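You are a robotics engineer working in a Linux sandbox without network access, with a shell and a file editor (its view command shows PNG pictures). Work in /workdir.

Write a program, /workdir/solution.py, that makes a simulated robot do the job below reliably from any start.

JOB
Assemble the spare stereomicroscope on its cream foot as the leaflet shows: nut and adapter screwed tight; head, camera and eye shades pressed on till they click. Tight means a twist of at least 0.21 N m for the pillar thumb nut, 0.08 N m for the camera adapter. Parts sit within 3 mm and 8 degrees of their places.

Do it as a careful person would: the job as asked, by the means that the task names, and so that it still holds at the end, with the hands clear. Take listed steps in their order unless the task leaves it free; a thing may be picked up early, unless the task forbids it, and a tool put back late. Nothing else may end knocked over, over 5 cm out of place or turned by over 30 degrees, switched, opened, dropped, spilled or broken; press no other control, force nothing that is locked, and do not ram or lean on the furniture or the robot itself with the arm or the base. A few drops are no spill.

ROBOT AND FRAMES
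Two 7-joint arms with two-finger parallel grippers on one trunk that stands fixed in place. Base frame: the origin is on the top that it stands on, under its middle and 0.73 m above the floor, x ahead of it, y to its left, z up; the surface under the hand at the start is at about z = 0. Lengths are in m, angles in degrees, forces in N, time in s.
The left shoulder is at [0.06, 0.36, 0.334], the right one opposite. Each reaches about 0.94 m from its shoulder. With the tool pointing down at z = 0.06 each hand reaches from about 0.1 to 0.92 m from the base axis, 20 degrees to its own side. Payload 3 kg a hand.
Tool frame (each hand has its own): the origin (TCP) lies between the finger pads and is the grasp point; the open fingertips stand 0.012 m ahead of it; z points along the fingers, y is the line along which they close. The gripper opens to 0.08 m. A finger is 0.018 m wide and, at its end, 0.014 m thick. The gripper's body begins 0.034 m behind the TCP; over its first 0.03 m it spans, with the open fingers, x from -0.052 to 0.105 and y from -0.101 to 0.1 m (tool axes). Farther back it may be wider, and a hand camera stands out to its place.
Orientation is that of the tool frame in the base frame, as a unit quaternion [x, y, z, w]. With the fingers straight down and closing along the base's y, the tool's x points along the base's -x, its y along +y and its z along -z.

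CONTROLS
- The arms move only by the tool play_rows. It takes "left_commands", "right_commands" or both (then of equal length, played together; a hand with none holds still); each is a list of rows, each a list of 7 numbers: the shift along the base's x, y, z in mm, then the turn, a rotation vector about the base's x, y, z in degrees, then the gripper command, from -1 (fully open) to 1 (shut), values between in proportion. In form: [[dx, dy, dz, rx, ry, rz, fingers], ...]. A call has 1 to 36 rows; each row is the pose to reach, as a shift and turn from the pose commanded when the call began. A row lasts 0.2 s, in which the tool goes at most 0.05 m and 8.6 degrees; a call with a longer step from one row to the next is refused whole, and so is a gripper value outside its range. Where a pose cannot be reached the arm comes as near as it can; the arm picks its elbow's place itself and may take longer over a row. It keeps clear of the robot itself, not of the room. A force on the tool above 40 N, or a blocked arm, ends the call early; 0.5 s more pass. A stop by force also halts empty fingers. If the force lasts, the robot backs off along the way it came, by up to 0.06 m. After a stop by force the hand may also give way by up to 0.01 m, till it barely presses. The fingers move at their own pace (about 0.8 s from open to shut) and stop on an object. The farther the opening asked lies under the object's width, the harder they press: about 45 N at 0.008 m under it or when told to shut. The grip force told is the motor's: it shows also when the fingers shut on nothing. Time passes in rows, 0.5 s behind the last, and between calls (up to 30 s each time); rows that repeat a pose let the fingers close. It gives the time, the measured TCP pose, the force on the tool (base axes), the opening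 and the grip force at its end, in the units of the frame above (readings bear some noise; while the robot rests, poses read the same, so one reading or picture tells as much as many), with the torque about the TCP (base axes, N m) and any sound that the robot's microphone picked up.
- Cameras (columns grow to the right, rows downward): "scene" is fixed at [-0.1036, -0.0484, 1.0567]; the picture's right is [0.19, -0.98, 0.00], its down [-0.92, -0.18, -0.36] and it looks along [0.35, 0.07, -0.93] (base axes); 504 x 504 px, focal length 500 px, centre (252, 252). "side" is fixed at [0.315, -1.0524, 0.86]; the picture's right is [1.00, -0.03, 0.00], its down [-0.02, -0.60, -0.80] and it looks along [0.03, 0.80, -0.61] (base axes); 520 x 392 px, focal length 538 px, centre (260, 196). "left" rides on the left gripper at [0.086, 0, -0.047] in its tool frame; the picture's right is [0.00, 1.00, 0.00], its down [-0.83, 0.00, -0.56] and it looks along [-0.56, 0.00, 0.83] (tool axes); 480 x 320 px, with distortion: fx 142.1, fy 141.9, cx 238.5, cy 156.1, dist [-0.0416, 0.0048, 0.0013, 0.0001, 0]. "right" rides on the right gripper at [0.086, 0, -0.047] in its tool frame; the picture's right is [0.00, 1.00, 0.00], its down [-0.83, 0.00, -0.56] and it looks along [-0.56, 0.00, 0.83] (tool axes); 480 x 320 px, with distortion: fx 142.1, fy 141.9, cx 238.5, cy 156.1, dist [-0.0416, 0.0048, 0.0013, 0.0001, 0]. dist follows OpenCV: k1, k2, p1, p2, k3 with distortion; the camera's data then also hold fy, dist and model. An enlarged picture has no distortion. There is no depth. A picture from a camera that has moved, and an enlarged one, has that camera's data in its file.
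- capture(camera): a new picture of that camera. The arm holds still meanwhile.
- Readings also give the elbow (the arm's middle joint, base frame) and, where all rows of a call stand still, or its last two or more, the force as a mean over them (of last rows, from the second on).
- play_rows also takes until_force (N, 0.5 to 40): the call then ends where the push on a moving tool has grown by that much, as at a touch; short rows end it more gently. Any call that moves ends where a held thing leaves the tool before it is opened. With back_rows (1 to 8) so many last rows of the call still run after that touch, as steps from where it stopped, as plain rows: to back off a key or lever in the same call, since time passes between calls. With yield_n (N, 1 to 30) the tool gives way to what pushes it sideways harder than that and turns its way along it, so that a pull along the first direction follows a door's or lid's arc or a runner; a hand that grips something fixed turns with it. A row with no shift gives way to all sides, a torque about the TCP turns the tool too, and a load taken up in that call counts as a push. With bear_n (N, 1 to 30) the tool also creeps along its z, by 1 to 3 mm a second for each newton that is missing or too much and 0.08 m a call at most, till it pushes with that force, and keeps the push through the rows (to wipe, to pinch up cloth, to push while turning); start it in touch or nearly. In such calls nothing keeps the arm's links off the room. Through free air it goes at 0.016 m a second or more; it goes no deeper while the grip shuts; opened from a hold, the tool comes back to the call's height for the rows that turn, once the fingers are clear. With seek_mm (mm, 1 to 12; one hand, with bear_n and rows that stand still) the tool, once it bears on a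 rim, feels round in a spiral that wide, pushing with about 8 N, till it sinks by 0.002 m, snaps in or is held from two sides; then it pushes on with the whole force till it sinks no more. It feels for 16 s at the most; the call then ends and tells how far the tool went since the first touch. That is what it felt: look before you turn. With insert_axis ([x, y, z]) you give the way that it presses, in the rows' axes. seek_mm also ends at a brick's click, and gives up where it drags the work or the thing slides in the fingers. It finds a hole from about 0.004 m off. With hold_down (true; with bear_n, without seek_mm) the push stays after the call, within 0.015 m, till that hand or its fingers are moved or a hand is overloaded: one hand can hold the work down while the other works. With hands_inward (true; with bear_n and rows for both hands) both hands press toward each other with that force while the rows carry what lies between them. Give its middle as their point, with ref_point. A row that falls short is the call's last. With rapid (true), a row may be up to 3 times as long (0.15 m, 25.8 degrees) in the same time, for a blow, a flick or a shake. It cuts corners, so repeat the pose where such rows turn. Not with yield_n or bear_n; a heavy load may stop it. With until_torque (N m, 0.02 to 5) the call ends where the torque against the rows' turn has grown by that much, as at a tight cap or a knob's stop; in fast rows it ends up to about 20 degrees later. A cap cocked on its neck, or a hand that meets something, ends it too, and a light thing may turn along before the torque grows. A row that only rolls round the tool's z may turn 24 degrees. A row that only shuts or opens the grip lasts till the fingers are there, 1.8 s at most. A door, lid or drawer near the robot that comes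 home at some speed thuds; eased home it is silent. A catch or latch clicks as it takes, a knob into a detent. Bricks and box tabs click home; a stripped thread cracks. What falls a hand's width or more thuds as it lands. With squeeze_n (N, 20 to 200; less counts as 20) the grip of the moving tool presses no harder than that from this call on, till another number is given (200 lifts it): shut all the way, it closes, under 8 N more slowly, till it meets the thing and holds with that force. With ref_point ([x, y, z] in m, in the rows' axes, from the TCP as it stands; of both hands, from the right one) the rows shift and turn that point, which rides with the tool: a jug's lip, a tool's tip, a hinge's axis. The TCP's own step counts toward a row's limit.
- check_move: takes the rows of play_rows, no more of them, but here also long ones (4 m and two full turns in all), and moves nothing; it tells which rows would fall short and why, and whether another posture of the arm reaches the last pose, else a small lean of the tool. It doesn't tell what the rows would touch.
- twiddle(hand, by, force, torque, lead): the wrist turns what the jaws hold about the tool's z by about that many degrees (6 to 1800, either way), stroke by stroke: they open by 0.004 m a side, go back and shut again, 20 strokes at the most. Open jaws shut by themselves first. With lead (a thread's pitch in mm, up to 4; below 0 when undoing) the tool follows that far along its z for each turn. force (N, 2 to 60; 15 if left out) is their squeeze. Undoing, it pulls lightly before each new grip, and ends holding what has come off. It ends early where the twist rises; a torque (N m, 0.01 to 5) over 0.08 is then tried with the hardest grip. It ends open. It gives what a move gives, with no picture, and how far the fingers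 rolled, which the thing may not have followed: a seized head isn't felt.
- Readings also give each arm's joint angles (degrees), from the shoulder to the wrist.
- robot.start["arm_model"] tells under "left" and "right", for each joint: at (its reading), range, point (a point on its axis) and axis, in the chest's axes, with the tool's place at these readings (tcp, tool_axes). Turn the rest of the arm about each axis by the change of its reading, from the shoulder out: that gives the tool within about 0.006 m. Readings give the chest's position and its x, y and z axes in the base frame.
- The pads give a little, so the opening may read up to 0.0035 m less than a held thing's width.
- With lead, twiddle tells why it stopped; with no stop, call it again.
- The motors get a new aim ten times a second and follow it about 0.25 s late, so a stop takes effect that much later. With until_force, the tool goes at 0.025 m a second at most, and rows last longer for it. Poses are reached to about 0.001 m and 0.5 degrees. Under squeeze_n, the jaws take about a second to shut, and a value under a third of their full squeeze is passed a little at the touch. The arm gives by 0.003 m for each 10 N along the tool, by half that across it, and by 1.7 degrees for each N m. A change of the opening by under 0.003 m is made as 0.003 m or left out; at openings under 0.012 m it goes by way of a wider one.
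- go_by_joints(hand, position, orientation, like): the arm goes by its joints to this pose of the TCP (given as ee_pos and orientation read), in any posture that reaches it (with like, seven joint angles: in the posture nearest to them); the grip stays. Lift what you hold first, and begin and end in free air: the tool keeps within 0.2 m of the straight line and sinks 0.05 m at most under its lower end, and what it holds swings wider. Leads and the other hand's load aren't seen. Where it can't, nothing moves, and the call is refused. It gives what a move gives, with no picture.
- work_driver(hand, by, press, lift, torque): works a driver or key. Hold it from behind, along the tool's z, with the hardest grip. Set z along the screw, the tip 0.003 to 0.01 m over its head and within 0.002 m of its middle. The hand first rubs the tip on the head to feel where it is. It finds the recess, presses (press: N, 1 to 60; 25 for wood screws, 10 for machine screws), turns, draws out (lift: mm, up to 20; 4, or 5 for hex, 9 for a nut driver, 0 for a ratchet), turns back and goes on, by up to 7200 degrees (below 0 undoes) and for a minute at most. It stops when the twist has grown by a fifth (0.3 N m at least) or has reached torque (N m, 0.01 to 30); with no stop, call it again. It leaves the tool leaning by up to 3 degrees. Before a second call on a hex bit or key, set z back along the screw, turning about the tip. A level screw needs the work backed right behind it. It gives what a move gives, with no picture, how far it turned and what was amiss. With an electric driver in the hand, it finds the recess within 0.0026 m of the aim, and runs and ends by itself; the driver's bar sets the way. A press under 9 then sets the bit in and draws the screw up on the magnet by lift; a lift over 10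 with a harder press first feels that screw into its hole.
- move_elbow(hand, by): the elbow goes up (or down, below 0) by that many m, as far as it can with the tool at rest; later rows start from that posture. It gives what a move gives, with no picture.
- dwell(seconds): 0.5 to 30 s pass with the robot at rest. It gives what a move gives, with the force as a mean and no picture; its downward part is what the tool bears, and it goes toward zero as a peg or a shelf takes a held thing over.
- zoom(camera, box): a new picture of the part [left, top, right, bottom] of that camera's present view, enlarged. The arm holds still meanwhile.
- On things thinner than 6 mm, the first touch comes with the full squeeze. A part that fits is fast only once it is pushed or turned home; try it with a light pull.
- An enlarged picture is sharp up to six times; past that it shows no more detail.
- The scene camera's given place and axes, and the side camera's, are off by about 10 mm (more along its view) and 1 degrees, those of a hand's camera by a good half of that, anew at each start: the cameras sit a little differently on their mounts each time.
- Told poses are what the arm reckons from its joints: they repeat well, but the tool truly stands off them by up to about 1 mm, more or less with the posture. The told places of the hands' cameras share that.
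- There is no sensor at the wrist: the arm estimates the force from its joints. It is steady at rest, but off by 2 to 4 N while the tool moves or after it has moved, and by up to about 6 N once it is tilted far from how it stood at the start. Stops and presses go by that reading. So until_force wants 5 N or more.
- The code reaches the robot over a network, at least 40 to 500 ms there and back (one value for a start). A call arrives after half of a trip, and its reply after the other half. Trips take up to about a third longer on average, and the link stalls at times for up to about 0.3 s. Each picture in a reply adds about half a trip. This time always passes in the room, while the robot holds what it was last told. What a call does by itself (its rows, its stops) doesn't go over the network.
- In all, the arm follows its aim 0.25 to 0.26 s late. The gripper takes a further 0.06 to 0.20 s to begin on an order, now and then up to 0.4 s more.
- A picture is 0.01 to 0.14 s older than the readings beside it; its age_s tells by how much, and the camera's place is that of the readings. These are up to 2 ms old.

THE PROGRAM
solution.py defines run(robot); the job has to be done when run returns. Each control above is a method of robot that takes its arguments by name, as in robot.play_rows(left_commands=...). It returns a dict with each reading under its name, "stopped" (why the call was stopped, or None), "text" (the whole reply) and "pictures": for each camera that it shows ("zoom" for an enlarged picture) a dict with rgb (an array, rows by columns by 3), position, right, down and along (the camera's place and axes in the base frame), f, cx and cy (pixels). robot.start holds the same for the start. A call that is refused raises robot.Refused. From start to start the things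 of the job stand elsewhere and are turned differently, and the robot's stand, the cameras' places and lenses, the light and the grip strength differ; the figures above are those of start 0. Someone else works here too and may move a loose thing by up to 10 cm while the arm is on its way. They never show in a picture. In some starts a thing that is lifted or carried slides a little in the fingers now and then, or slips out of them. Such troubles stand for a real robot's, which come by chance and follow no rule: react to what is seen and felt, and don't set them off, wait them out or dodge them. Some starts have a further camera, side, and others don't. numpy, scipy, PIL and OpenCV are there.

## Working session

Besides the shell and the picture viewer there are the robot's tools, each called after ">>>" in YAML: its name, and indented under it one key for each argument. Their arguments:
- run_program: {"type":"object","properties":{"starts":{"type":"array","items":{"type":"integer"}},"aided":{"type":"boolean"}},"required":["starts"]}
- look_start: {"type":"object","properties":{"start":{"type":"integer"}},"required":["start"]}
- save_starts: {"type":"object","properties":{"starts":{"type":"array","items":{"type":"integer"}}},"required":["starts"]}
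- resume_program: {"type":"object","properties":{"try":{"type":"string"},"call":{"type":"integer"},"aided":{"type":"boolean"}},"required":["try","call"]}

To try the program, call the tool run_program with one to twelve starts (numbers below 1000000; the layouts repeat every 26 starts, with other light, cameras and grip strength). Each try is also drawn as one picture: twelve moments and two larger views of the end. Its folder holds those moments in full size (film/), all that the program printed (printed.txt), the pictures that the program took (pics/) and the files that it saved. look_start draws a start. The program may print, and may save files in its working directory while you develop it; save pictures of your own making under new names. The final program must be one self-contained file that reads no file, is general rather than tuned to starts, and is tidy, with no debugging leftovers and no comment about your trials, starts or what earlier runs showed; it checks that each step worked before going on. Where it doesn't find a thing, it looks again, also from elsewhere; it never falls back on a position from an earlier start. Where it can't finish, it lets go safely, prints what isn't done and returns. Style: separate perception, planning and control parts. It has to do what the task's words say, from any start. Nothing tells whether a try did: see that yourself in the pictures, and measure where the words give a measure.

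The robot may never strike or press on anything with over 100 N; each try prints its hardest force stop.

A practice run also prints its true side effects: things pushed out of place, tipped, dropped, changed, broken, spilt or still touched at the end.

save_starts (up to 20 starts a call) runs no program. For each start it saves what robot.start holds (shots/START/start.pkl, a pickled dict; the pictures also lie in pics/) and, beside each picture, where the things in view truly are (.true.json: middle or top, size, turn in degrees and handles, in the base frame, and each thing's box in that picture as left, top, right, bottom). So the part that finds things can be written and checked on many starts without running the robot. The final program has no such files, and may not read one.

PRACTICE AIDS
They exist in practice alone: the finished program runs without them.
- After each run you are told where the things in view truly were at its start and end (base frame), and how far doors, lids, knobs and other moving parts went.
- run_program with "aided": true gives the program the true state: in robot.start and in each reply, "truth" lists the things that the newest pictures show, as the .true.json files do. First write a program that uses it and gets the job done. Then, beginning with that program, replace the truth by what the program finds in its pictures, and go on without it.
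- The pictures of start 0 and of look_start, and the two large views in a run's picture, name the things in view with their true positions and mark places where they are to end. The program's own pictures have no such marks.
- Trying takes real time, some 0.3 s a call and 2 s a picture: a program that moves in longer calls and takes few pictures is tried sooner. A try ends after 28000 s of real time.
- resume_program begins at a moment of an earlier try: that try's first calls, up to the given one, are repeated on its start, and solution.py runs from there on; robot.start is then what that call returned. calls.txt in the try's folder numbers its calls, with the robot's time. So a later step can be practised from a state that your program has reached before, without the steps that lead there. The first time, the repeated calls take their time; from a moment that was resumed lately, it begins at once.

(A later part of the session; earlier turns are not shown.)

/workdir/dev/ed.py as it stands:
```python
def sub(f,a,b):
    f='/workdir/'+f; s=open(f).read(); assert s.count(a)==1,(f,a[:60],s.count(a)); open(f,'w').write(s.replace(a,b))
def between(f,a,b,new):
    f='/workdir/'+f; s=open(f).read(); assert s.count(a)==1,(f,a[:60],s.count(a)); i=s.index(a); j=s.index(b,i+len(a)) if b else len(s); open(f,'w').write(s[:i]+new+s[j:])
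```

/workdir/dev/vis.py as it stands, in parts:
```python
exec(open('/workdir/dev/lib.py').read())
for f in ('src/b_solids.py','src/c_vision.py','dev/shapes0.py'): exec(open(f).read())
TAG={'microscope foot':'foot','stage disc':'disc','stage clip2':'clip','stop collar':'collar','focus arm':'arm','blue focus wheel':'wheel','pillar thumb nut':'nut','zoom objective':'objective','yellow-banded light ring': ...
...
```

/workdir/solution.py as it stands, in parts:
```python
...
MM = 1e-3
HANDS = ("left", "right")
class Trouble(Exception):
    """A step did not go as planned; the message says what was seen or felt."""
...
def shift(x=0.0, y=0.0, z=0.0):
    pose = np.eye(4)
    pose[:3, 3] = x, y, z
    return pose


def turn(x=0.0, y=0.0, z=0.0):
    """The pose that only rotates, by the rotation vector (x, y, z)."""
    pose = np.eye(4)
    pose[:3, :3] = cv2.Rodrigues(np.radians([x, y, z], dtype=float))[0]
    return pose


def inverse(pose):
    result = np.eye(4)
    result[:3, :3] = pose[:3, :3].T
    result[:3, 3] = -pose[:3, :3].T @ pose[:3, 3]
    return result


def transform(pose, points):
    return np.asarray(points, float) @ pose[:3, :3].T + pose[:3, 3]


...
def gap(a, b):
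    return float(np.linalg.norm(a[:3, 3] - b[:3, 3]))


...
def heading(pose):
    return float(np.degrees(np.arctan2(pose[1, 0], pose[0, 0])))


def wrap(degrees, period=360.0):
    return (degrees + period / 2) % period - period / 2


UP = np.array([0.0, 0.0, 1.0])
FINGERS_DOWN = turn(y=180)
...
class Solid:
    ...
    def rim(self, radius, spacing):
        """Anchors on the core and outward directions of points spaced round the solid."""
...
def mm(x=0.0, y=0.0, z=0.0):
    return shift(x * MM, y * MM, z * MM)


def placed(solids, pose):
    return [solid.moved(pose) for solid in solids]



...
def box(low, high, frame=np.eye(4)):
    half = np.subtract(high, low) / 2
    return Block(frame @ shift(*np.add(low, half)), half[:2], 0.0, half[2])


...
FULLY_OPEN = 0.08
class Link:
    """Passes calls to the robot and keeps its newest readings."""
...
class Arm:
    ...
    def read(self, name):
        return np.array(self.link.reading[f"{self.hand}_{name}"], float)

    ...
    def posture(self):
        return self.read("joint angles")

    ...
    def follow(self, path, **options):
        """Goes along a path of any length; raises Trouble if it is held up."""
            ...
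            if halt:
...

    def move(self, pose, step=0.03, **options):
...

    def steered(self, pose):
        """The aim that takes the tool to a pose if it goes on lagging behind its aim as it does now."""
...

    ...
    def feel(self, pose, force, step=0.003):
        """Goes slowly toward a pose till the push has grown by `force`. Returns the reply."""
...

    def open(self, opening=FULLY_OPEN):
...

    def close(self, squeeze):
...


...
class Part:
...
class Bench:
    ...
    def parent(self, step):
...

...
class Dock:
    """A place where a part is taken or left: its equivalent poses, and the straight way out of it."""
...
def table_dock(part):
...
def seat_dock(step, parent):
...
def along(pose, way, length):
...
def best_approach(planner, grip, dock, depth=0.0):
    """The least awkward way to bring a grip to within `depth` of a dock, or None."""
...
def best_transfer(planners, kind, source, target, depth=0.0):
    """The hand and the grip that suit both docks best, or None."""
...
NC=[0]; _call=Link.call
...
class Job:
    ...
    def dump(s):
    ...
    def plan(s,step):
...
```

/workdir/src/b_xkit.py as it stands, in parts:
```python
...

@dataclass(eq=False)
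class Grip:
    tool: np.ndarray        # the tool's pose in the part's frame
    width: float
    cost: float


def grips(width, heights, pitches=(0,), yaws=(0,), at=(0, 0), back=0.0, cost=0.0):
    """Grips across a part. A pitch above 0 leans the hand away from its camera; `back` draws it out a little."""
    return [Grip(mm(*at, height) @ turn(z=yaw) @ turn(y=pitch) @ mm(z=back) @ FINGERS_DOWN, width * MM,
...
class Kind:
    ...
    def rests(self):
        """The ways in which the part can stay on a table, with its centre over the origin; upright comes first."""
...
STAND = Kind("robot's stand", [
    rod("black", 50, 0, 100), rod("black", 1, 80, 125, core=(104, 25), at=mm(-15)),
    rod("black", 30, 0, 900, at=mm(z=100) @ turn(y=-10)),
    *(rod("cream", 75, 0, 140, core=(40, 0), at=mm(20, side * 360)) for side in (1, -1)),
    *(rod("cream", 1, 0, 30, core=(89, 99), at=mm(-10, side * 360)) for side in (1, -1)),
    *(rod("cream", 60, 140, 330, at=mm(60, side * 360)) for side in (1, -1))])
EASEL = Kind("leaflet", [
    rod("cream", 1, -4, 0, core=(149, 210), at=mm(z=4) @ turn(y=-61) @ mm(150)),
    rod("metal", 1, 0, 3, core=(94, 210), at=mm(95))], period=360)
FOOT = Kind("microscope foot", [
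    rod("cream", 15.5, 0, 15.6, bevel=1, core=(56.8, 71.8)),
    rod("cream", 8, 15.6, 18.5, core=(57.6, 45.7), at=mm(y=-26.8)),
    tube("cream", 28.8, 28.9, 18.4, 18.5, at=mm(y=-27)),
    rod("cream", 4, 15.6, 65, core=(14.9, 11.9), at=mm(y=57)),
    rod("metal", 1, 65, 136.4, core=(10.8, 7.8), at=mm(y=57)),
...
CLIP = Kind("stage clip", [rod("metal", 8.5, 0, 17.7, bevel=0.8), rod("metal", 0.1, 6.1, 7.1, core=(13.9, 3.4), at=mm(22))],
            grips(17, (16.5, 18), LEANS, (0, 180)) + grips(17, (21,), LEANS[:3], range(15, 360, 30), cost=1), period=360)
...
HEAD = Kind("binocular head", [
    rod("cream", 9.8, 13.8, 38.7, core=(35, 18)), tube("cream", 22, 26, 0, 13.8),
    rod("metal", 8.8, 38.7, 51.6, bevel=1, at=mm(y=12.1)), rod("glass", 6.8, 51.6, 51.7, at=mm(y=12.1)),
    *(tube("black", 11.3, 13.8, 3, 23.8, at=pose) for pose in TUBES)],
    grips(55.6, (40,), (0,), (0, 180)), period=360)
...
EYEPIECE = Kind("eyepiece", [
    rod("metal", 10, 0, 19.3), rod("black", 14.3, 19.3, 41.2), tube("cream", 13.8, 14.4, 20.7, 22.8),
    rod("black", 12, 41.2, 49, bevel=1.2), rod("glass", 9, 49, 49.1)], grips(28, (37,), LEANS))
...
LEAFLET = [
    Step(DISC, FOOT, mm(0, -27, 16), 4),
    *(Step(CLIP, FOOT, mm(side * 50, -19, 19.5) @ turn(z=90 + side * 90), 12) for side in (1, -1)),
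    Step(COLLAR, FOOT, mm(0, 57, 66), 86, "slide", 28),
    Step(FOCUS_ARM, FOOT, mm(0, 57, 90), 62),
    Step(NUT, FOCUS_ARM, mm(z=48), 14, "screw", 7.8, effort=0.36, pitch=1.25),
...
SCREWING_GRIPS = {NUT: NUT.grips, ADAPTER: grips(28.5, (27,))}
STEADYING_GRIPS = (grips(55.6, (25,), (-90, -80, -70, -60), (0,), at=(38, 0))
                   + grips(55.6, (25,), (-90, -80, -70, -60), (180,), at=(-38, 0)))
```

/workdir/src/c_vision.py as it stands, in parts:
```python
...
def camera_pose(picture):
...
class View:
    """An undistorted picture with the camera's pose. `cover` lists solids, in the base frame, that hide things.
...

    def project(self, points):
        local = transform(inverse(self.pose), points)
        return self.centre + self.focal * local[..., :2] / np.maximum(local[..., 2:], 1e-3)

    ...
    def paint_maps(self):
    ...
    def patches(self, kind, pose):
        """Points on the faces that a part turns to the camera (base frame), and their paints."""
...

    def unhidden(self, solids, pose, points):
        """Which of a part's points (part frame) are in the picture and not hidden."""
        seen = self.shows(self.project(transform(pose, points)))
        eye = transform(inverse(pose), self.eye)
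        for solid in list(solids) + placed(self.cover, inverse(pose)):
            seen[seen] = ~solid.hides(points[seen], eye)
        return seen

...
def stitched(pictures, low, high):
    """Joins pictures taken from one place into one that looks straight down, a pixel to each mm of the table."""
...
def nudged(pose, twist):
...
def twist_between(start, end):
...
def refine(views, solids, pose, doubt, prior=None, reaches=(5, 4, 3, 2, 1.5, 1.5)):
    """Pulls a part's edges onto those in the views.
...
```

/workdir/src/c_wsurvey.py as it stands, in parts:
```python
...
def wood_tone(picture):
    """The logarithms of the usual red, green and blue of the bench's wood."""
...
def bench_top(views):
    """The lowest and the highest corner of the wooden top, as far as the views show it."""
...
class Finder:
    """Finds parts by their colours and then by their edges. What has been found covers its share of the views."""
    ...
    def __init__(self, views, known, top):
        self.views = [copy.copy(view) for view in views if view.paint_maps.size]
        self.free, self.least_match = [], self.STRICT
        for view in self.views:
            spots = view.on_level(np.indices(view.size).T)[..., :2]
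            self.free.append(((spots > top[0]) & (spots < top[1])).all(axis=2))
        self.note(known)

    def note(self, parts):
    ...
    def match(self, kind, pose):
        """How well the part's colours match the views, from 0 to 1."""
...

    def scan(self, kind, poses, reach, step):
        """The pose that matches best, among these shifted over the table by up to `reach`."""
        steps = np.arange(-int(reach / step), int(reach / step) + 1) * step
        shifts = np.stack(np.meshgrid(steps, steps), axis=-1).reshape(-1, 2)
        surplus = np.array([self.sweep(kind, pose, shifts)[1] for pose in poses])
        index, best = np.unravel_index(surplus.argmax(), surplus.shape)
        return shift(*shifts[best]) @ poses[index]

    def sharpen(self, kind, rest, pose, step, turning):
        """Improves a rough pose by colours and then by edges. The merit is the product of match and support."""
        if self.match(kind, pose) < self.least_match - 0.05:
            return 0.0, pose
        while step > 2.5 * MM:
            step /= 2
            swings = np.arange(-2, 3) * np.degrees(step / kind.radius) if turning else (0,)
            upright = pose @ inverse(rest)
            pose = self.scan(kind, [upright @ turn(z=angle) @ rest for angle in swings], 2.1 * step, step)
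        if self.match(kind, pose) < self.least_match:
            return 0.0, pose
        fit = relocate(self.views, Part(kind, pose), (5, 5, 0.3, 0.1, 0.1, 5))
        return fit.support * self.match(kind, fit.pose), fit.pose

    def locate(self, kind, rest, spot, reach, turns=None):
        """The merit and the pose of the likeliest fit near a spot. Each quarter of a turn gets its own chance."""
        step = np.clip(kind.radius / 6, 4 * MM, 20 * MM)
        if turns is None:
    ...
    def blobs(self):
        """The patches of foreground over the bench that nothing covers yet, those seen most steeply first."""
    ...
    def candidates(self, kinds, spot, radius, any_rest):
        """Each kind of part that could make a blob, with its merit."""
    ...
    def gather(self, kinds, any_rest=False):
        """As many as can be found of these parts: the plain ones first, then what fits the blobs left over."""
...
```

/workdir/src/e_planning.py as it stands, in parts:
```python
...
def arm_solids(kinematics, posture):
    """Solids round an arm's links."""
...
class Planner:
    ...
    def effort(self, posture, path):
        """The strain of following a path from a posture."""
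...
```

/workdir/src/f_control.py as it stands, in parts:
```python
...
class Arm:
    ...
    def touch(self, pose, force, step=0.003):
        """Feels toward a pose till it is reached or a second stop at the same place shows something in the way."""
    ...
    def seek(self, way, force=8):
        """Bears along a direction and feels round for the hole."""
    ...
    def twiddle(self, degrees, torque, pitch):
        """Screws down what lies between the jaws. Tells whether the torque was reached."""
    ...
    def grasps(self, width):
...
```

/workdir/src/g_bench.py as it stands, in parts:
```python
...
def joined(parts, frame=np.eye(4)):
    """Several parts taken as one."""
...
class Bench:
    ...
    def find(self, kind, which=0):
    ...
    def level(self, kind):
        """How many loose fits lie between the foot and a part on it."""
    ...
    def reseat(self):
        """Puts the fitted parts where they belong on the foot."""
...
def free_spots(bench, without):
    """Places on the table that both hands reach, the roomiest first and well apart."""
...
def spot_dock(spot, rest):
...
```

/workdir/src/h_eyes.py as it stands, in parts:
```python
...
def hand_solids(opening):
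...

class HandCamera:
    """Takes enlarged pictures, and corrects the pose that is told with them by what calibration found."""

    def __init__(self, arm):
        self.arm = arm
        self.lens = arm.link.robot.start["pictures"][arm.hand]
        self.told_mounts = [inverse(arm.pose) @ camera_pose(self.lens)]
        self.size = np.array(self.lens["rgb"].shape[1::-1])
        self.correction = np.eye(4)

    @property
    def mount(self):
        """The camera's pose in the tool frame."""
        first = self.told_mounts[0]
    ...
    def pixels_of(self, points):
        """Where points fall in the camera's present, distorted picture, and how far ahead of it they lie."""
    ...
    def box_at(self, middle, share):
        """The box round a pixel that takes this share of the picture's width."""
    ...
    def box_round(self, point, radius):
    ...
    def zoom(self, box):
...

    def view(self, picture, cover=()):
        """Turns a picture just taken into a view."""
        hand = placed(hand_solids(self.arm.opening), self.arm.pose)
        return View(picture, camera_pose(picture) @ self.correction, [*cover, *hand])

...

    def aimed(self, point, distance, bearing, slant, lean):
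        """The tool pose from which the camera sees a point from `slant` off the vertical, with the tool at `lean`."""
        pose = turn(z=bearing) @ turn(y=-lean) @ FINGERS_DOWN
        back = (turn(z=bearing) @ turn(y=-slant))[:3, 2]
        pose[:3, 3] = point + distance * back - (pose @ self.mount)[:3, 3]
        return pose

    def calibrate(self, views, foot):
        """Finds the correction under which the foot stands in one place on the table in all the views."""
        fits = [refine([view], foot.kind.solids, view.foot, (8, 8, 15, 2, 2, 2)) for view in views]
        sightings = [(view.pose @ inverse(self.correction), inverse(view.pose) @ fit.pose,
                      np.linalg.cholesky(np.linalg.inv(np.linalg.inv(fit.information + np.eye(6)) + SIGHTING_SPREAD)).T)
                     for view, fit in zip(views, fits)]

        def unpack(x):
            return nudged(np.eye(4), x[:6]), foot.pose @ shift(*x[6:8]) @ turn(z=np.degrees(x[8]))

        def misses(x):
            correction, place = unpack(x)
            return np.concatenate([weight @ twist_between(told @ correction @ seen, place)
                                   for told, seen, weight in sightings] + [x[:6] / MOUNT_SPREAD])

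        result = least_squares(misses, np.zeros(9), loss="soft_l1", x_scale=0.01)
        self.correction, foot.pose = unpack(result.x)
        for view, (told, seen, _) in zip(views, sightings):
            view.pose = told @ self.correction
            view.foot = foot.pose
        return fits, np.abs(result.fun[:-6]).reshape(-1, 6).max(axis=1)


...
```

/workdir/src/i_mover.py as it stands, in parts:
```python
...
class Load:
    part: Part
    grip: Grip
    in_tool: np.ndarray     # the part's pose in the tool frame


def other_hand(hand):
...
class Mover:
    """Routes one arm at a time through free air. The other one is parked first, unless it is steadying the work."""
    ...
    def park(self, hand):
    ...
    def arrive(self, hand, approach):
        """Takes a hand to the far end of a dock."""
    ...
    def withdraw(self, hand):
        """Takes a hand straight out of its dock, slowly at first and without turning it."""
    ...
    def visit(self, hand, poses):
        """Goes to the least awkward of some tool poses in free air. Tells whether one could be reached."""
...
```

```bash
cd /workdir && cat > /tmp/e.py <<'EOF'
exec(open('/workdir/dev/ed.py').read())
sub('src/b_xkit.py','''STEADYING_GRIPS = (grips(55.6, (25,), (-90, -80, -70, -60), (0,), at=(38, 0))
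                   + grips(55.6, (25,), (-90, -80, -70, -60), (180,), at=(-38, 0)))
''','''STEADYING_GRIPS = [grip for side in (1, -1) for pitch in (-90, -80, -70, -60)
                   for grip in grips(55.6, (25,), (pitch,), (90 + side * 90,), (side * 38, 0), cost=pitch / 10 + 4.5)]
''')
f='src/c_vision.py'
sub(f,'''    def project(self, points):''','''    def behind(self, solids):
        """The same view with more cover."""
        twin = copy.copy(self)
        twin.cover = self.cover + list(solids)
        return twin

    def project(self, points):''')
sub(f,'''    def unhidden(self''','''    def colour_match(self, part):
        """How well the visible faces of a part match its paints, from 0 to 1."""
        points, paints = self.patches(part.kind, part.pose)
        seen = self.unhidden([], np.eye(4), points)
        columns, rows = self.project(points[seen]).astype(int).T
        return self.paint_maps[paints[seen], rows, columns].sum() / max(len(rows), 1)

    def unhidden(self''')
sub(f,'''    return fit



def relocate''','''    return fit


def relocate''')
f='src/c_wsurvey.py'
sub(f,'''    def scan(self, kind''','''    def in_sight(self, part):
        """Whether one of the views shows most of the place where a part was."""
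        for view, free in zip(self.views, self.free):
            pixels = view.project(view.patches(part.kind, part.pose)[0])
            columns, rows = np.clip(pixels, 0, view.size - 1).astype(int).T
            if free[rows, columns].mean() > 0.8:
                return True
        return False

    def confirms(self, part):
        fit = relocate(self.views, part, (3, 3, 0.3, 0.1, 0.1, 3))
        return self.match(part.kind, fit.pose) > self.LENIENT and fit.support > self.LEAST_MERIT

    def scan(self, kind''')
sub(f,'''        self.views = [copy.copy(view) for view in views if view.paint_maps.size]
''','''        self.views = [view.behind(()) for view in views if view.paint_maps.size]
''')

f='src/h_eyes.py'
sub(f,'''class HandCamera:''','''@dataclass
class Sheet:
    """A stitched picture of the table, the camera's pose as it was told, and what of the robot was in the way."""
    picture: dict
    told: np.ndarray
    cover: list


class HandCamera:''')
sub(f,'''        self.correction = np.eye(4)
''','''        self.correction, self.wood = np.eye(4), None
''')
between(f,'    def view(self, picture','    def aimed(','''    def scan(self, low, high, cover):
        """A sheet of a rectangle of the table, as far as the camera sees it past the fingers."""
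        spots = np.array([(x, y, 0) for x in np.arange(low[0], high[0], 0.02) for y in np.arange(low[1], high[1], 0.02)])
        pixels, depths = self.pixels_of(spots)
        pixels = pixels[(depths > 0) & ((pixels > 0) & (pixels < self.size * (1, 0.64))).all(axis=1)]
        share = 0.27
        stride = 0.92 * share * self.size
        cells, counts = np.unique((pixels - pixels.min(axis=0)) // stride, axis=0, return_counts=True)
        tiles = [self.zoom(self.box_at(pixels.min(axis=0) + (cell + 0.5) * stride, share)) for cell in cells[counts > 12]]
        picture = stitched(tiles, low, high)
        self.wood = wood_tone(picture)
        return Sheet(picture, camera_pose(tiles[0]), cover + placed(hand_solids(self.arm.opening), self.arm.pose))

    def overview(self, sheet):
        pose = sheet.told @ self.correction @ inverse(sheet.told) @ camera_pose(sheet.picture)
        return View(sheet.picture, pose, sheet.cover, wood_tone(sheet.picture))

    def look(self, point, radius):
        picture = self.zoom(self.box_round(point, radius))
        view = View(picture, camera_pose(picture) @ self.correction, wood=self.wood)
        return view.behind(placed(hand_solids(self.arm.opening), self.tool_in(view)))

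    def tool_in(self, view):
        return view.pose @ inverse(self.mount)

''')
between(f,'    def calibrate(self',None,'''    def calibrate(self, sightings, foot):
        """Finds the correction under which all the sightings put the foot in one place on the table."""
        def unpack(x):
            return nudged(np.eye(4), x[:6]), foot.pose @ shift(*x[6:8]) @ turn(z=np.degrees(x[8]))

        def misses(x):
            correction, place = unpack(x)
            return np.concatenate([s.weight @ twist_between(s.told @ correction @ s.seen, place) for s in sightings]
                                  + [x[:6] / self.MOUNT_SPREAD])

        self.correction, foot.pose = unpack(least_squares(misses, np.zeros(9), loss="soft_l1", x_scale=0.01).x)

    def sighting(self, view, fit):
        spread = np.linalg.inv(fit.information + np.eye(6)) + np.diag(self.POSE_SPREAD ** 2)
        return Sighting(view.pose @ inverse(self.correction), inverse(view.pose) @ fit.pose,
                        np.linalg.cholesky(np.linalg.inv(spread)).T)
''')
sub(f,'''calibration found."""

''','''calibration found."""
    POSE_SPREAD = np.array([0.3 * MM] * 3 + [np.radians(0.08)] * 3)
    MOUNT_SPREAD = np.array([6 * MM, 6 * MM, 10 * MM] + [np.radians(0.8)] * 3)

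''')
sub(f,'''class HandCamera:''','''@dataclass
class Sighting:
    """The camera's pose as it was told, the foot's pose in the camera's frame, and how much that counts."""
    told: np.ndarray
    seen: np.ndarray
    weight: np.ndarray


class HandCamera:''')
sub('src/i_mover.py','''    in_tool: np.ndarray     # the part's pose in the tool frame
''','''    in_tool: np.ndarray     # the part's pose in the tool frame
    place: Approach         # where it is to go
''')
EOF
python3 /tmp/e.py
cat > src/j_observer.py <<'EOF'

# ======================================================================================
# Perception: keeping the model of the bench up to date
# ======================================================================================

class Observer:
    """Measures single parts from close by."""
    LEAST_SUPPORT = 0.28

    def __init__(self, mover):
        self.mover, self.bench = mover, mover.bench
        self.cameras = {hand: HandCamera(arm) for hand, arm in mover.arms.items()}

    def look(self, hand, point, radius):
        """A view of the surroundings of a point. Where the hand holds something, that is measured too."""
        view, load = self.cameras[hand].look(point, radius), self.mover.loads[hand]
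        if self.mover.steadying:
            arm = self.mover.arms[self.mover.steadying]
            view = view.behind(placed(hand_solids(arm.opening), arm.pose))
        if load:
            self.find_load(view, load, self.cameras[hand].tool_in(view))
            view = view.behind(load.part.solids)
        return view

    def find_load(self, view, load, tool):
        """A held part is where it was gripped, unless the view shows better that it slid between the pads."""
        part = Part(load.part.kind, tool @ load.in_tool)
        steady = relocate([view], part, (0.5, 0.7, 0.5, 0.3, 0.7, 0.3), tool)
        slid = relocate([view], part, (3, 0.7, 3, 0.5, 6, 0.5), tool, 0.012, range(-24, 25, 6), ((0, 0, 1), (1, 0, 0)))
        load.part.pose = (slid if slid.support > steady.support + 0.05 else steady).pose
        load.in_tool = inverse(tool) @ load.part.pose

    def among_others(self, views, parts):
        """The views with every other part nearby as cover."""
        cover = [solid for other in self.bench.parts() for solid in other.solids
                 if other not in parts and np.linalg.norm(other.centre - parts[0].centre) < 0.16 + other.kind.radius]
        return [view.behind(cover) for view in views]

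    def bears_out(self, view, part):
        support = relocate([view], part, (0.7, 0.7, 0.7, 0.3, 0.3, 0.7)).support
        return support > self.LEAST_SUPPORT and view.colour_match(part) > 0.25

    def find_loose(self, views, part, reach):
        """Finds a part on the table near where it was; raises Trouble if the newest view does not show it."""
        views = self.among_others(views, [part])
        swings = range(-12, 13, 4) if part.kind.period or abs(part.pose[2, 2]) < 0.9 else (0,)
        part.pose = relocate(views, part, (4, 4, 0.4, 0.2, 0.2, 4), None, reach, swings).pose
        if not self.bears_out(views[-1], part):
            raise Trouble(f"the {part.kind.name} is not where it was")

    def find_assembly(self, view):
        """Finds the foot, with all that is on it, near where it was."""
        self.bench.reseat()
        whole = joined(self.bench.fitted, self.bench.foot.pose)
        fit = relocate(self.among_others([view], self.bench.fitted), whole, (3, 3, 0.3, 0.1, 0.1, 2), whole.pose,
                       0.008, (-3, 0, 3))
        if fit.support < 0.2:
            raise Trouble("the microscope is not where it was")
        self.bench.foot.pose = shift(*fit.pose[:2, 3]) @ turn(z=heading(fit.pose))
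        self.bench.reseat()

    def find_fitted(self, views, part, roughly):
        """Finds a fitted part within its play, and moves the parts fitted after it along."""
        play = 0.5 + 1.5 * self.bench.level(part.kind)
        swings = range(-24, 25, 4) if part.kind is HEAD and roughly else (0,)
        tilt = 1.0 if part.kind is EYEPIECE else 0.25
        doubt = (min(play, 2), min(play, 2), 0.5, tilt, tilt, 2 if part.kind.period else 0.01)
        reach = play * MM if roughly and play > 2 else 0
        change = relocate(self.among_others(views, [part]), part, doubt, part.pose, reach, swings).pose @ inverse(part.pose)
        for later in self.bench.fitted[self.bench.fitted.index(part):]:
            later.pose = change @ later.pose
        if part.kind is HEAD:
            self.bench.head_turn = wrap(heading(part.pose) - heading(self.bench.foot.pose))

    def find_seat(self, views, step, roughly):
        """Finds the part that takes this step's part, by way of the head if that carries it."""
        if self.bench.level(step.parent) > self.bench.level(HEAD):
            self.find_fitted(views, self.bench.find(HEAD), roughly)
            roughly = False
        self.find_fitted(views, self.bench.parent(step), roughly)

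    def find_on_seat(self, view, step):
        """This step's part, if the view shows it on its seat or on the way in; else None."""
        seat = self.bench.seat(step)
        self.find_seat([view.behind(placed(step.kind.solids, seat))], step, True)
        seat, part = self.bench.seat(step), Part(step.kind, seat)
        view, = self.among_others([view], [part])
        swings = range(-40, 41, 5) if step.kind in (CLIP, HEAD) else (0,)
        poses = [seat @ mm(z=height) @ turn(z=swing) for height in range(0, int(step.entry) + 4, 2) for swing in swings]
        part.pose = search(view, step.kind.solids, poses, 1.5 * MM, seat[:3, :2].T).pose
        part.pose = relocate([view], part, (0.8, 0.8, 3, 1.5, 1.5, 3 if step.kind.period else 0.01), part.pose).pose
        return part if self.bears_out(view, part) else None


# From where the table is scanned: the hand, its camera's place, the tool's lean and two corners of what it covers.
STATIONS = (("left", (0.34, 0.42, 0.55), -13, (0.0, 0.0), (0.85, 0.85)),
            ("left", (0.26, 0.14, 0.55), -16, (-0.08, -0.25), (0.7, 0.6)),
            ("right", (0.26, -0.12, 0.55), -16, (-0.08, -0.55), (0.7, 0.3)),
            ("right", (0.36, -0.36, 0.55), -13, (0.0, -0.62), (0.85, 0.1)))
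OTHER_PLACES = ((0, 0, 0), (0.12, -0.05, 0), (-0.03, -0.1, 0.03))

# From where the foot is seen for calibration: bearing, slant, the tool's lean and distance.
FOOT_VIEWS = ((0, 25, 0, 0.28), (-70, 45, 5, 0.27), (-140, 25, 0, 0.28),
              (180, 40, 15, 0.25), (140, 25, 0, 0.22), (70, 45, 5, 0.27))


def walls(low, high):
    """The walls behind and left of the top. What lies right of the part that was seen is taken to be in use."""
    return [box((high[0], -2, 0), (2, 2, 2)), box((-1, high[1], 0), (2, 2, 2)),
            box((-1, -2, 0), (2, low[1], 0.3 if low[1] < -0.59 else 2))]


def unseen(height):
    return box((0.12, -1, 0), (1, 1, height))


class Surveyor:
    """Finds out what is on the bench, at first and whenever a part has gone astray."""

    def __init__(self, mover, cameras):
        self.mover, self.bench, self.cameras = mover, mover.bench, cameras
        self.top = None

    def scan(self, station, offset=(0, 0, 0)):
        """A list with the hand and its sheet; empty if the station cannot be reached."""
        hand, eye, lean, low, high = station
        camera = self.cameras[hand]
        if not self.mover.visit(hand, [camera.aimed(np.add(eye, offset), 0, 0, 0, lean)]):
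            return []
        links = [solid for arm in self.mover.arms.values() for solid in arm_solids(arm.kinematics, arm.posture)]
        return [(hand, camera.scan(low, high, [solid for solid in links if solid.at[2, 3] < eye[2] - 0.1]))]

    def overviews(self, sheets):
        return [self.cameras[hand].overview(sheet) for hand, sheet in sheets]

    def find_easel(self, views, spot, reach, turns):
        finder = Finder(views, [Part(STAND, np.eye(4))] + self.bench.fitted, self.top)
        merit, pose = finder.locate(EASEL, np.eye(4), spot, reach, turns)
        if merit > 0:
            self.bench.fixtures[1:] = [Part(EASEL, pose)]

    def find_foot(self, views):
        """The foot in the view that shows it best, or None. Before calibration the views do not agree."""
        found = [candidate for view in views for finder in [Finder([view], self.bench.fixtures, self.top)]
                 for spot, radius in finder.blobs() for candidate in finder.candidates([FOOT], spot, radius, False)
                 if finder.in_sight(candidate[1])]
        return max(found, key=lambda candidate: candidate[0], default=(0, None))[1]

    def calibrate(self, hand):
        camera, foot, sightings = self.cameras[hand], self.bench.foot, []
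        for bearing, slant, lean, distance in FOOT_VIEWS:
            poses = [camera.aimed(foot.centre - 0.03 * UP, distance + more, bearing + aside, slant, lean)
                     for more in (0, 0.05) for aside in (0, -20, 20)]
            if self.mover.visit(hand, poses):
                view = camera.look(foot.centre - 0.02 * UP, 0.12)
                depths, swings = ((-6, 0, 6), (0,)) if sightings else (range(-18, 19, 9), range(-4, 5, 2))
                poses = [along(foot.pose @ turn(z=swing), view.pose[:3, 2], depth * MM) for depth in depths for swing in swings]
                fit = refine([view], FOOT.solids, search(view, FOOT.solids, poses, 0.025).pose, (8, 8, 15, 2, 2, 2))
                fit = refine([view], FOOT.solids, fit.pose, (8, 8, 15, 2, 2, 2))
                if fit.support > 0.3:
                    sightings.append(camera.sighting(view, fit))
                    camera.calibrate(sightings, foot)
        if len(sightings) < 3:
            raise Trouble(f"the {hand} camera did not see the foot from enough sides")

    def explore(self):
        """Finds the walls, the leaflet and the foot, calibrates the cameras on the foot, and finds the parts."""
        for arm in self.mover.arms.values():
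            arm.move(shift(-0.04, 0, 0.14) @ arm.aim)
        reached = np.max([arm.pose[:2, 3] for arm in self.mover.arms.values()], axis=0) + (0.08, 0.13)
        self.bench.room = [unseen(0.3)] + walls((0, -1), np.maximum(reached, (0.7, 0.57)))
        sheets, foot = [], None
        for offset in OTHER_PLACES:
            sheets += [sheet for station in STATIONS for sheet in self.scan(station, offset)]
            views = self.overviews(sheets)
            self.top = bench_top(views)
            self.find_easel(views, (self.top[1, 0] - 0.21, 0.05), 0.3, np.arange(-24, 25, 6))
            foot = self.find_foot(views)
            if foot:
                break
        else:
            raise Trouble("the microscope's foot is not to be seen")
        self.bench.fitted = [foot]
        self.bench.room = [unseen(0.08)] + walls(*self.top)
        for hand in reversed(HANDS):
            self.calibrate(hand)
        views = self.overviews(sheets)
        self.top = bench_top(views)
        for easel in self.bench.fixtures[1:]:
            self.find_easel(views, easel.pose[:2, 3], 0.05, heading(easel.pose) + np.arange(-8, 9, 4))
        self.bench.room = walls(*self.top)
        self.bench.loose = Finder(views, self.bench.parts(), self.top).gather(self.missing())

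    def missing(self):
        """The kinds of the parts whose places are not known."""
        kinds = [step.kind for step in LEAFLET]
        for part in self.bench.fitted[1:] + self.bench.loose + [load.part for load in self.mover.loads.values() if load]:
            kinds.remove(part.kind)
        return kinds

    def update(self, views):
        """Forgets the parts that the views show to be gone, and looks for all that are missing."""
        finder = Finder(views, self.bench.fixtures + self.bench.fitted, self.top)
        self.bench.loose = [part for part in self.bench.loose if not finder.in_sight(part) or finder.confirms(part)]
        finder.note(self.bench.loose)
        self.bench.loose += finder.gather(self.missing(), any_rest=True)

    def search(self, kind, near):
        """Scans the table again, beginning near a spot, till every part of a kind is found."""
        for offset in OTHER_PLACES:
            for station in sorted(STATIONS, key=lambda station: abs(station[1][1] - near[1])):
                sheets = self.scan(station, offset)
                if sheets:
                    self.update(self.overviews(sheets))
                if kind not in self.missing():
                    return
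            if any(part.kind is kind for part in self.bench.loose):
                return
        raise Trouble(f"the {kind.name} is not to be seen anywhere")
EOF
cat > src/k_handler.py <<'EOF'

# ======================================================================================
# Control: taking, fitting, pressing and screwing
# ======================================================================================

class Handler:
    """Does the hands' work, and checks by look and feel that each piece of it came off."""

    def __init__(self, mover, observer):
        self.mover, self.observer, self.bench, self.link = mover, observer, mover.bench, mover.link

    def reach(self, hand, grip, approach, part, find):
        """Puts the open fingers round a part, after `find` has measured it from afar and from close by."""
        arm, way = self.mover.arms[hand], approach.dock.way
        arm.asked_opening = min(grip.width + approach.dock.gape, FULLY_OPEN)
        self.mover.arrive(hand, approach)
        views = [self.observer.look(hand, part.centre, part.kind.radius + 0.025)]
        find(views, 0.015)
        tool = part.pose @ approach.turn @ grip.tool
        hover = ((transform(part.pose, part.kind.hull) - tool[:3, 3]) @ way).max() + 0.028
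        arm.move(along(tool, way, hover))
        views.append(self.observer.look(hand, part.centre, part.kind.radius + 0.01))
        find(views, 0)
        tool = part.pose @ approach.turn @ grip.tool
        arm.move(arm.steered(along(tool, way, hover - 0.008)))
        arm.touch(tool, 8, 0.005)
        if gap(arm.pose, tool) > 4 * MM:
            raise Trouble(f"the fingers met something on their way to the {part.kind.name}")

    def grasp(self, hand, grip, name):
        arm = self.mover.arms[hand]
        opening = arm.asked_opening
        arm.close()
        if not arm.grasps(grip.width):
            closed = arm.opening
            arm.open(opening)
            raise Trouble(f"the fingers closed to {closed / MM:.0f} mm, which does not fit the {name}")

    def pick(self, transfer, part):
        hand, arm = transfer.hand, self.mover.arms[transfer.hand]
        self.reach(hand, transfer.grip, transfer.pick, part,
                   lambda views, reach: self.observer.find_loose(views, part, reach))
        in_tool = inverse(arm.pose) @ part.pose @ transfer.pick.turn
        self.grasp(hand, transfer.grip, part.kind.name)
        self.bench.loose.remove(part)
        self.mover.loads[hand] = Load(part, transfer.grip, in_tool, transfer.place)
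        self.mover.withdraw(hand)

    def check_hold(self, hand):
        load = self.mover.loads[hand]
        if not self.mover.arms[hand].grasps(load.grip.width):
            raise Trouble(f"the {load.part.kind.name} is no longer between the fingers")

    def release(self, hand, gape):
        self.mover.arms[hand].open(self.mover.arms[hand].opening + gape)
        self.mover.loads[hand] = None
        self.mover.withdraw(hand)

    def set_down(self, hand):
        """Leaves the held part on the table, at the place planned for it."""
        arm, load = self.mover.arms[hand], self.mover.loads[hand]
        self.mover.arrive(hand, load.place)
        self.check_hold(hand)
        self.observer.look(hand, transform(arm.pose @ load.in_tool, load.part.kind.centre), load.part.kind.radius + 0.015)
        pose = load.place.dock.pose @ load.place.turn
        tool = pose @ inverse(load.in_tool)
        arm.move(along(tool, UP, 0.015))
        arm.touch(along(tool, UP, -0.008), 6)
        load.part.pose = pose
        self.bench.loose.append(load.part)
        self.release(hand, load.place.dock.gape)

    def aim_at_seat(self, hand, step, height):
        """The tool pose that holds the load so many mm above its seat."""
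        load = self.mover.loads[hand]
        return self.bench.seat(step) @ load.place.turn @ mm(z=height) @ inverse(load.in_tool)

    def height(self, hand, step):
        """How many mm the load is above its seat."""
        return (inverse(self.bench.seat(step)) @ self.mover.arms[hand].pose @ self.mover.loads[hand].in_tool)[2, 3] / MM

    def bring(self, hand, step):
        """Holds the load just short of its parent, in line with its seat."""
        arm, load = self.mover.arms[hand], self.mover.loads[hand]
        self.mover.arrive(hand, load.place)
        self.check_hold(hand)
        mouth = transform(self.bench.seat(step), (0, 0, step.entry * MM))
        views = [self.observer.look(hand, mouth - 0.02 * UP, 0.1)]
        self.observer.find_assembly(views[0])
        self.observer.find_seat(views, step, True)
        arm.move(self.aim_at_seat(hand, step, step.entry + 16))
        mouth = transform(self.bench.seat(step), (0, 0, (step.entry - 10) * MM))
        held = transform(arm.pose @ load.in_tool, step.kind.centre)
        views.append(self.observer.look(hand, (mouth + held) / 2, step.kind.radius + 0.02))
        self.observer.find_seat(views, step, False)
        self.check_hold(hand)
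        for height in (9, 4):
            arm.move(arm.steered(self.aim_at_seat(hand, step, step.entry + height)))

    def insert(self, hand, step):
        """Pushes the load lightly onto its parent, and feels for the hole if it meets a rim."""
        arm, way = self.mover.arms[hand], self.bench.seat(step)[:3, 2]
        goal = step.stop if step.action == "slide" else step.stop - 5
        for attempt in range(3):
            arm.touch(self.aim_at_seat(hand, step, goal), 7, 0.002)
            self.check_hold(hand)
            if self.height(hand, step) < step.stop + 2.5:
                return
            if step.action == "slide" and self.height(hand, step) < 60:
                return
            arm.seek(-way)
            if self.height(hand, step) < step.stop + 2.5:
                return
        raise Trouble(f"the {step.kind.name} stays {self.height(hand, step):.0f} mm above its seat")

    def press(self, hand, step, clicks):
        """Pushes harder and harder till there have been more clicks than `clicks`."""
        for force in np.append(np.arange(10, step.effort, 4), [step.effort] * 2):
            if self.link.clicks == clicks:
                self.mover.arms[hand].feel(self.aim_at_seat(hand, step, -14), float(force), 0.002)
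        if self.link.clicks == clicks:
            raise Trouble(f"the {step.kind.name} did not click")

    def mount(self, hand, step):
        """Fits the load and lets go of it."""
        self.bring(hand, step)
        clicks = self.link.clicks
        self.insert(hand, step)
        if step.action == "press":
            self.press(hand, step, clicks)
        self.release(hand, self.mover.loads[hand].place.dock.gape)

    def inspect(self, hand, step):
        """This step's part as it is seen on its parent, or None."""
        centre = transform(self.bench.seat(step), step.kind.centre)
        return self.observer.find_on_seat(self.observer.look(hand, centre, step.kind.radius + 0.035), step)

    def steady_head(self, hand, grip, approach):
        """Takes hold of the head from the side and swings it to its place."""
        arm, head = self.mover.arms[hand], self.bench.find(HEAD)
        arm.asked_opening = min(grip.width + approach.dock.gape, FULLY_OPEN)
        self.mover.arrive(hand, approach)
        tool = head.pose @ grip.tool
        arm.move(along(tool, approach.dock.way, 0.03))
        arm.touch(tool, 7)
        if gap(arm.pose, tool) > 4 * MM:
            raise Trouble("the fingers met something on their way to the head")
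        self.grasp(hand, grip, head.kind.name)
        self.mover.steadying = hand
        swing = head.pose @ turn(z=-self.bench.head_turn) @ inverse(head.pose)
        arm.follow([head.pose @ turn(z=-angle) @ inverse(head.pose) @ arm.aim
                    for angle in np.linspace(0, self.bench.head_turn, int(abs(self.bench.head_turn) / 3) + 2)[1:]])
        for part in self.bench.fitted[self.bench.fitted.index(head):]:
            part.pose = swing @ part.pose
        self.bench.head_turn, self.mover.exits[hand] = 0.0, swing @ self.mover.exits[hand]

    def free_head(self):
        hand, self.mover.steadying = self.mover.steadying, None
        if hand:
            self.release(hand, 0.02)

    def screw(self, hand, grip, approach, step, part):
        """Turns a part that sits on its thread till the twist has risen to the step's effort."""
        arm = self.mover.arms[hand]
        self.reach(hand, grip, approach, part, lambda views, reach: self.observer.find_fitted(views, part, reach > 0))
        degrees = 360 * (step.stop / step.pitch + 2.5)
        calls = int(degrees / 900) + 1
        tight = any(arm.twiddle(degrees / calls, step.effort, step.pitch) for _ in range(calls))
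        self.mover.withdraw(hand)
        if not tight:
            raise Trouble(f"the {step.kind.name} turns without getting tight")
EOF
cat > src/l_job.py <<'EOF'

# ======================================================================================
# The job
# ======================================================================================

class Job:
    ATTEMPTS = 8

    def __init__(self, robot):
        self.bench = Bench()
        self.mover = Mover(Link(robot), self.bench)
        self.observer = Observer(self.mover)
        self.surveyor = Surveyor(self.mover, self.observer.cameras)
        self.handler = Handler(self.mover, self.observer)
        self.troubles, self.attempted = [], None
        self.last_seen = np.zeros(3)

    def penalty(self, hand, grip):
        return sum(3 * (hand is other) + 2 * (grip is used) for other, used in self.troubles)

    def holder(self):
        return next((hand for hand, load in self.mover.loads.items() if load), None)

    def pick(self, transfer, part):
        self.attempted, self.last_seen = (transfer.hand, transfer.grip), part.centre
        try:
            self.handler.pick(transfer, part)
        except Trouble:
            if part in self.bench.loose:
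                self.bench.loose.remove(part)
            raise

    def relay(self, part):
        """Moves a part that no hand can take straight to its seat to a roomy spot in the middle."""
        planners = self.mover.planners(part)
        for spot in free_spots(self.bench, part):
            transfer = best_transfer(planners, part.kind.grips, table_dock(part),
                                     spot_dock(spot, part.kind.rests[part.kind.usual_rest]), self.penalty)
            if transfer:
                self.pick(transfer, part)
                self.handler.set_down(transfer.hand)
                return
        raise Trouble(f"no hand can get at the {part.kind.name}")

    def fetch(self, step):
        """Takes a part for this step with a hand that can bring it to its seat."""
        if step.kind in self.surveyor.missing():
            self.surveyor.search(step.kind, self.last_seen)
        parts = [part for part in self.bench.loose if part.kind is step.kind]
        for _ in range(3):
            self.bench.reseat()
            seat = seat_dock(step, self.bench.seat(step))
            plans = [(best_transfer(self.mover.planners(part), step.kind.grips, table_dock(part), seat, self.penalty), part)
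                     for part in parts]
            plans = [plan for plan in plans if plan[0]]
            if plans:
                return self.pick(*min(plans, key=lambda plan: plan[0].cost))
            self.relay(parts[0])
        raise Trouble(f"no hand can bring the {step.kind.name} to its seat")

    def steady_head(self):
        head = self.bench.find(HEAD)
        options = []
        for hand, planner in self.mover.planners().items():
            for grip in STEADYING_GRIPS:
                dock = Dock(head.pose, [np.eye(4)], -(head.pose @ grip.tool)[:3, 2], 0.05, 0.02)
                approach = best_approach(planner, grip, dock)
                if approach:
                    options.append((approach.cost + grip.cost + self.penalty(hand, grip), hand, grip, approach))
        if not options:
            raise Trouble("no hand can steady the head")
        _, hand, grip, approach = min(options, key=lambda option: option[0])
        self.attempted = hand, grip
        self.handler.steady_head(hand, grip, approach)

    def tighten(self, step, part):
        if step.parent is HEAD:
            self.steady_head()
        grip, dock = SCREWING_GRIPS[step.kind][0], seat_dock(step, part.pose)
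        options = [(approach.cost + self.penalty(hand, grip), hand, approach)
                   for hand, planner in self.mover.planners(part).items()
                   for approach in [best_approach(planner, grip, dock)] if approach]
        if not options:
            raise Trouble(f"no hand can turn the {step.kind.name}")
        _, hand, approach = min(options, key=lambda option: option[0])
        self.handler.screw(hand, grip, approach, step, part)
        self.handler.free_head()
        return hand

    def attempt(self, step):
        if not self.holder():
            self.fetch(step)
        hand = self.holder()
        self.handler.mount(hand, step)
        part = self.handler.inspect(hand, step)
        if part is None:
            raise Trouble(f"the {step.kind.name} is not to be seen on its seat")
        self.bench.fitted.append(part)
        if step.action == "screw":
            hand = self.tighten(step, part)
            self.bench.fitted.pop()
            self.bench.fitted.append(self.handler.inspect(hand, step) or part)

    def recover(self):
        """Gets the hands out of their docks, and notes a part that has left the fingers."""
        for hand, arm in self.mover.arms.items():
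            load = self.mover.loads[hand]
            if load and not arm.grasps(load.grip.width):
                self.mover.loads[hand], self.last_seen = None, arm.pose[:3, 3]
            if hand != self.mover.steadying:
                self.mover.withdraw(hand)
        self.handler.free_head()

    def do(self, step):
        self.troubles = []
        for _ in range(self.ATTEMPTS):
            try:
                return self.attempt(step)
            except Trouble as trouble:
                print(f"{step.kind.name}: {trouble}")
                self.troubles += [self.attempted] if self.attempted else []
                self.recover()
        raise Trouble(f"the {step.kind.name} could not be fitted")

    def run(self):
        try:
            self.surveyor.explore()
            for step in LEAFLET:
                self.do(step)
            print("The microscope is assembled.")
        except Trouble as trouble:
            print(f"Stopped: {trouble}.")
            print("Not done:", ", ".join(step.kind.name for step in LEAFLET[max(len(self.bench.fitted) - 1, 0):]))
        for hand in HANDS:
            self.mover.park(hand)


def run(robot):
    Job(robot).run()
EOF
cat > dev/log.py <<'EOF'


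# ---- development logging ----
import pickle,time,sys,traceback
np.set_printoptions(suppress=True,linewidth=220,precision=2)
def tw(T): t=twist_between(np.eye(4),T); return np.append(t[:3]/MM,np.degrees(t[3:])).round(1)
LOG=[]; NC=[0]; FULL=open('detail.txt','w'); SHEETS=[]; JOB=[None]
def say(*a): print(*a,file=FULL,flush=True)
_print=print
def print(*a,**k):
    if 'file' not in k: _print('!!',*a,file=FULL,flush=True)
    _print(*a,**k)
_vi=View.__init__
def _init(s,picture,pose,cover=(),wood=None):
    _vi(s,picture,pose,cover,wood); s.id=len(LOG)
    LOG.append(dict(tag=f'{len(LOG)}',jpg=cv2.imencode('.png',picture['rgb'])[1],f=s.focal,cx=s.centre[0],cy=s.centre[1],pose=pose,items={},wood=wood,known=picture.get('known'),call=NC[0],fits=[]))
View.__init__=_init
_rel=relocate
def relocate(views,part,doubt,frame=None,reach=0.0,swings=(0,),axes=((1,0,0),(0,1,0))):
    f=_rel(views,part,doubt,frame,reach,swings,axes); who=sys._getframe(1).f_code.co_name
    if who not in('sharpen',):
        fr=shift(*part.centre) if frame is None else frame
        say(f'    v{views[-1].id}',who,part.kind.name,tw(inverse(fr)@f.pose@inverse(part.pose)@fr),round(f.support,2),'col %.2f'%views[-1].colour_match(part) if who=='bears_out' else '')
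        e=LOG[views[-1].id]; e['fits'].append((who,part.kind.name,part.pose.copy(),f.pose.copy(),f.support,frame))
        if part.kind.name!='assembly': e['items'][part.kind.name]=f.pose
    return f
_call=Link.call
def call(s,name,**kw):
    NC[0]+=1
    try: r=_call(s,name,**kw)
    except Trouble as t: say('      #',NC[0],t); raise
    std=('head pan, tilt','arm_model','stopped','text','t','pictures','truth','halt')
    ex={k:v for k,v in r.items() if k not in std and not any(k.endswith(e) for e in('ee_pos','orientation','wrist_force','wrist_torque','width','gripper_force','joint angles','elbow','chest position','chest axes',"tool's z of",'of its own','mean force','pressing with')) and not k.startswith('stopped in')}
    st=r.get('stopped') or ''
    if 'changed by as much' in st: st=''
    if ex or st: say('      #',NC[0],name,st[:160],ex)
    return r
Link.call=call
def wrap_method(cls,name,before=None,after=None):
    orig=getattr(cls,name)
    def f(s,*a,**k):
        if before: before(s,*a,**k)
        r=orig(s,*a,**k)
        if after: after(s,r,*a,**k)
        return r
    setattr(cls,name,f)
CUR=[None]
def where(arm):
    j=JOB[0]; load=j.mover.loads[arm.hand]
    if load and CUR[0] and j.mover.exits[arm.hand] is not None: return tw(inverse(j.bench.seat(CUR[0])@load.place.turn)@arm.pose@load.in_tool)
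    return ''
wrap_method(Arm,'feel',after=lambda s,r,pose,force,*a: say('    feel',NC[0],force,'HALT' if r['halt'] else 'free',where(s) if len(where(s)) else tw(inverse(pose)@s.pose),s.force))
wrap_method(Arm,'seek',after=lambda s,r,*a: say('    seek',NC[0],where(s),s.force))
wrap_method(Arm,'close',after=lambda s,r: say('    closed',NC[0],round(s.opening*1000,1),s.read('gripper_force')))
def start_step(s,step):
    CUR[0]=step; say('== step',LEAFLET.index(step),step.kind.name,'call',NC[0],'t',s.mover.link.reading['t'],'foot',tw(s.bench.foot.pose)[[0,1,5]],'head',round(s.bench.head_turn,1))
wrap_method(Job,'do',before=start_step)
wrap_method(Handler,'pick',before=lambda s,T,part: say('  pick',T.hand,(part.centre*1000).round(),'up %.2f'%part.pose[2,2],'grip',tw(T.grip.tool@FINGERS_DOWN),'cost %.1f %.1f %.1f'%(T.cost,T.pick.cost,T.place.cost),T.pick.posture.round(),T.place.posture.round()))
wrap_method(Handler,'steady_head',before=lambda s,h,g,a: say('  steady',h,tw(g.tool@FINGERS_DOWN),round(a.cost,1),a.posture.round()))
wrap_method(Handler,'screw',before=lambda s,h,g,a,*r: say('  screw',h,round(a.cost,1),a.posture.round()))
wrap_method(Handler,'set_down',before=lambda s,h: say('  set down',h,tw(s.mover.loads[h].place.dock.pose)))
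wrap_method(Observer,'find_on_seat',after=lambda s,r,view,step: say('  ON SEAT',step.kind.name,r and tw(inverse(s.bench.seat(step))@r.pose)))
wrap_method(Surveyor,'calibrate',after=lambda s,r,h: say('cal',h,tw(s.cameras[h].correction),tw(s.bench.foot.pose)))
def loose(s,r,*a): say('loose',len(s.bench.loose),[(p.kind.name,*(p.centre[:2]*1000).round().astype(int).tolist()) for p in s.bench.loose if not a or p.pose[2,2]<.9],'missing',[k.name for k in s.missing()],'top',s.top.ravel(),'easel',[tw(p.pose)[[0,1,5]] for p in s.bench.fixtures[1:]])
wrap_method(Surveyor,'explore',after=loose); wrap_method(Surveyor,'update',after=loose)
wrap_method(Mover,'route',after=lambda s,r,h,q: (not r or np.abs(s.arms[h].posture-q).max()>6) and say('  ROUTE',h,r,s.arms[h].posture.round(),q.round()))
def run(robot):
    j=JOB[0]=Job(robot); t=time.process_time()
    try: j.run()
    except Exception: print(traceback.format_exc()[-1500:])
    finally:
        pickle.dump(LOG,open('log.pkl','wb')); b=j.bench
        pickle.dump(dict(fitted=[(p.kind.name,p.pose) for p in b.fitted],loose=[(p.kind.name,p.pose) for p in b.loose],fixtures=[(p.kind.name,p.pose) for p in b.fixtures],top=j.surveyor.top,cor={h:c.correction for h,c in j.observer.cameras.items()}),open('state.pkl','wb'))
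        print('calls',NC[0],'t',j.mover.link.reading['t'],'cpu',round(time.process_time()-t))
EOF
cat > mk.sh <<'EOF'
#!/bin/bash
cd /workdir; cat src/[a-l]_*.py "$@" > solution.py; python3 -m pyflakes solution.py 2>/dev/null | head; python3 -c "import runpy; runpy.run_path('solution.py')"; rm -f detail.txt
EOF
sed -i "s/\[a-i\]_/[a-l]_/" dev/show.py; ./mk.sh dev/log.py
```

```text
(no output)
```

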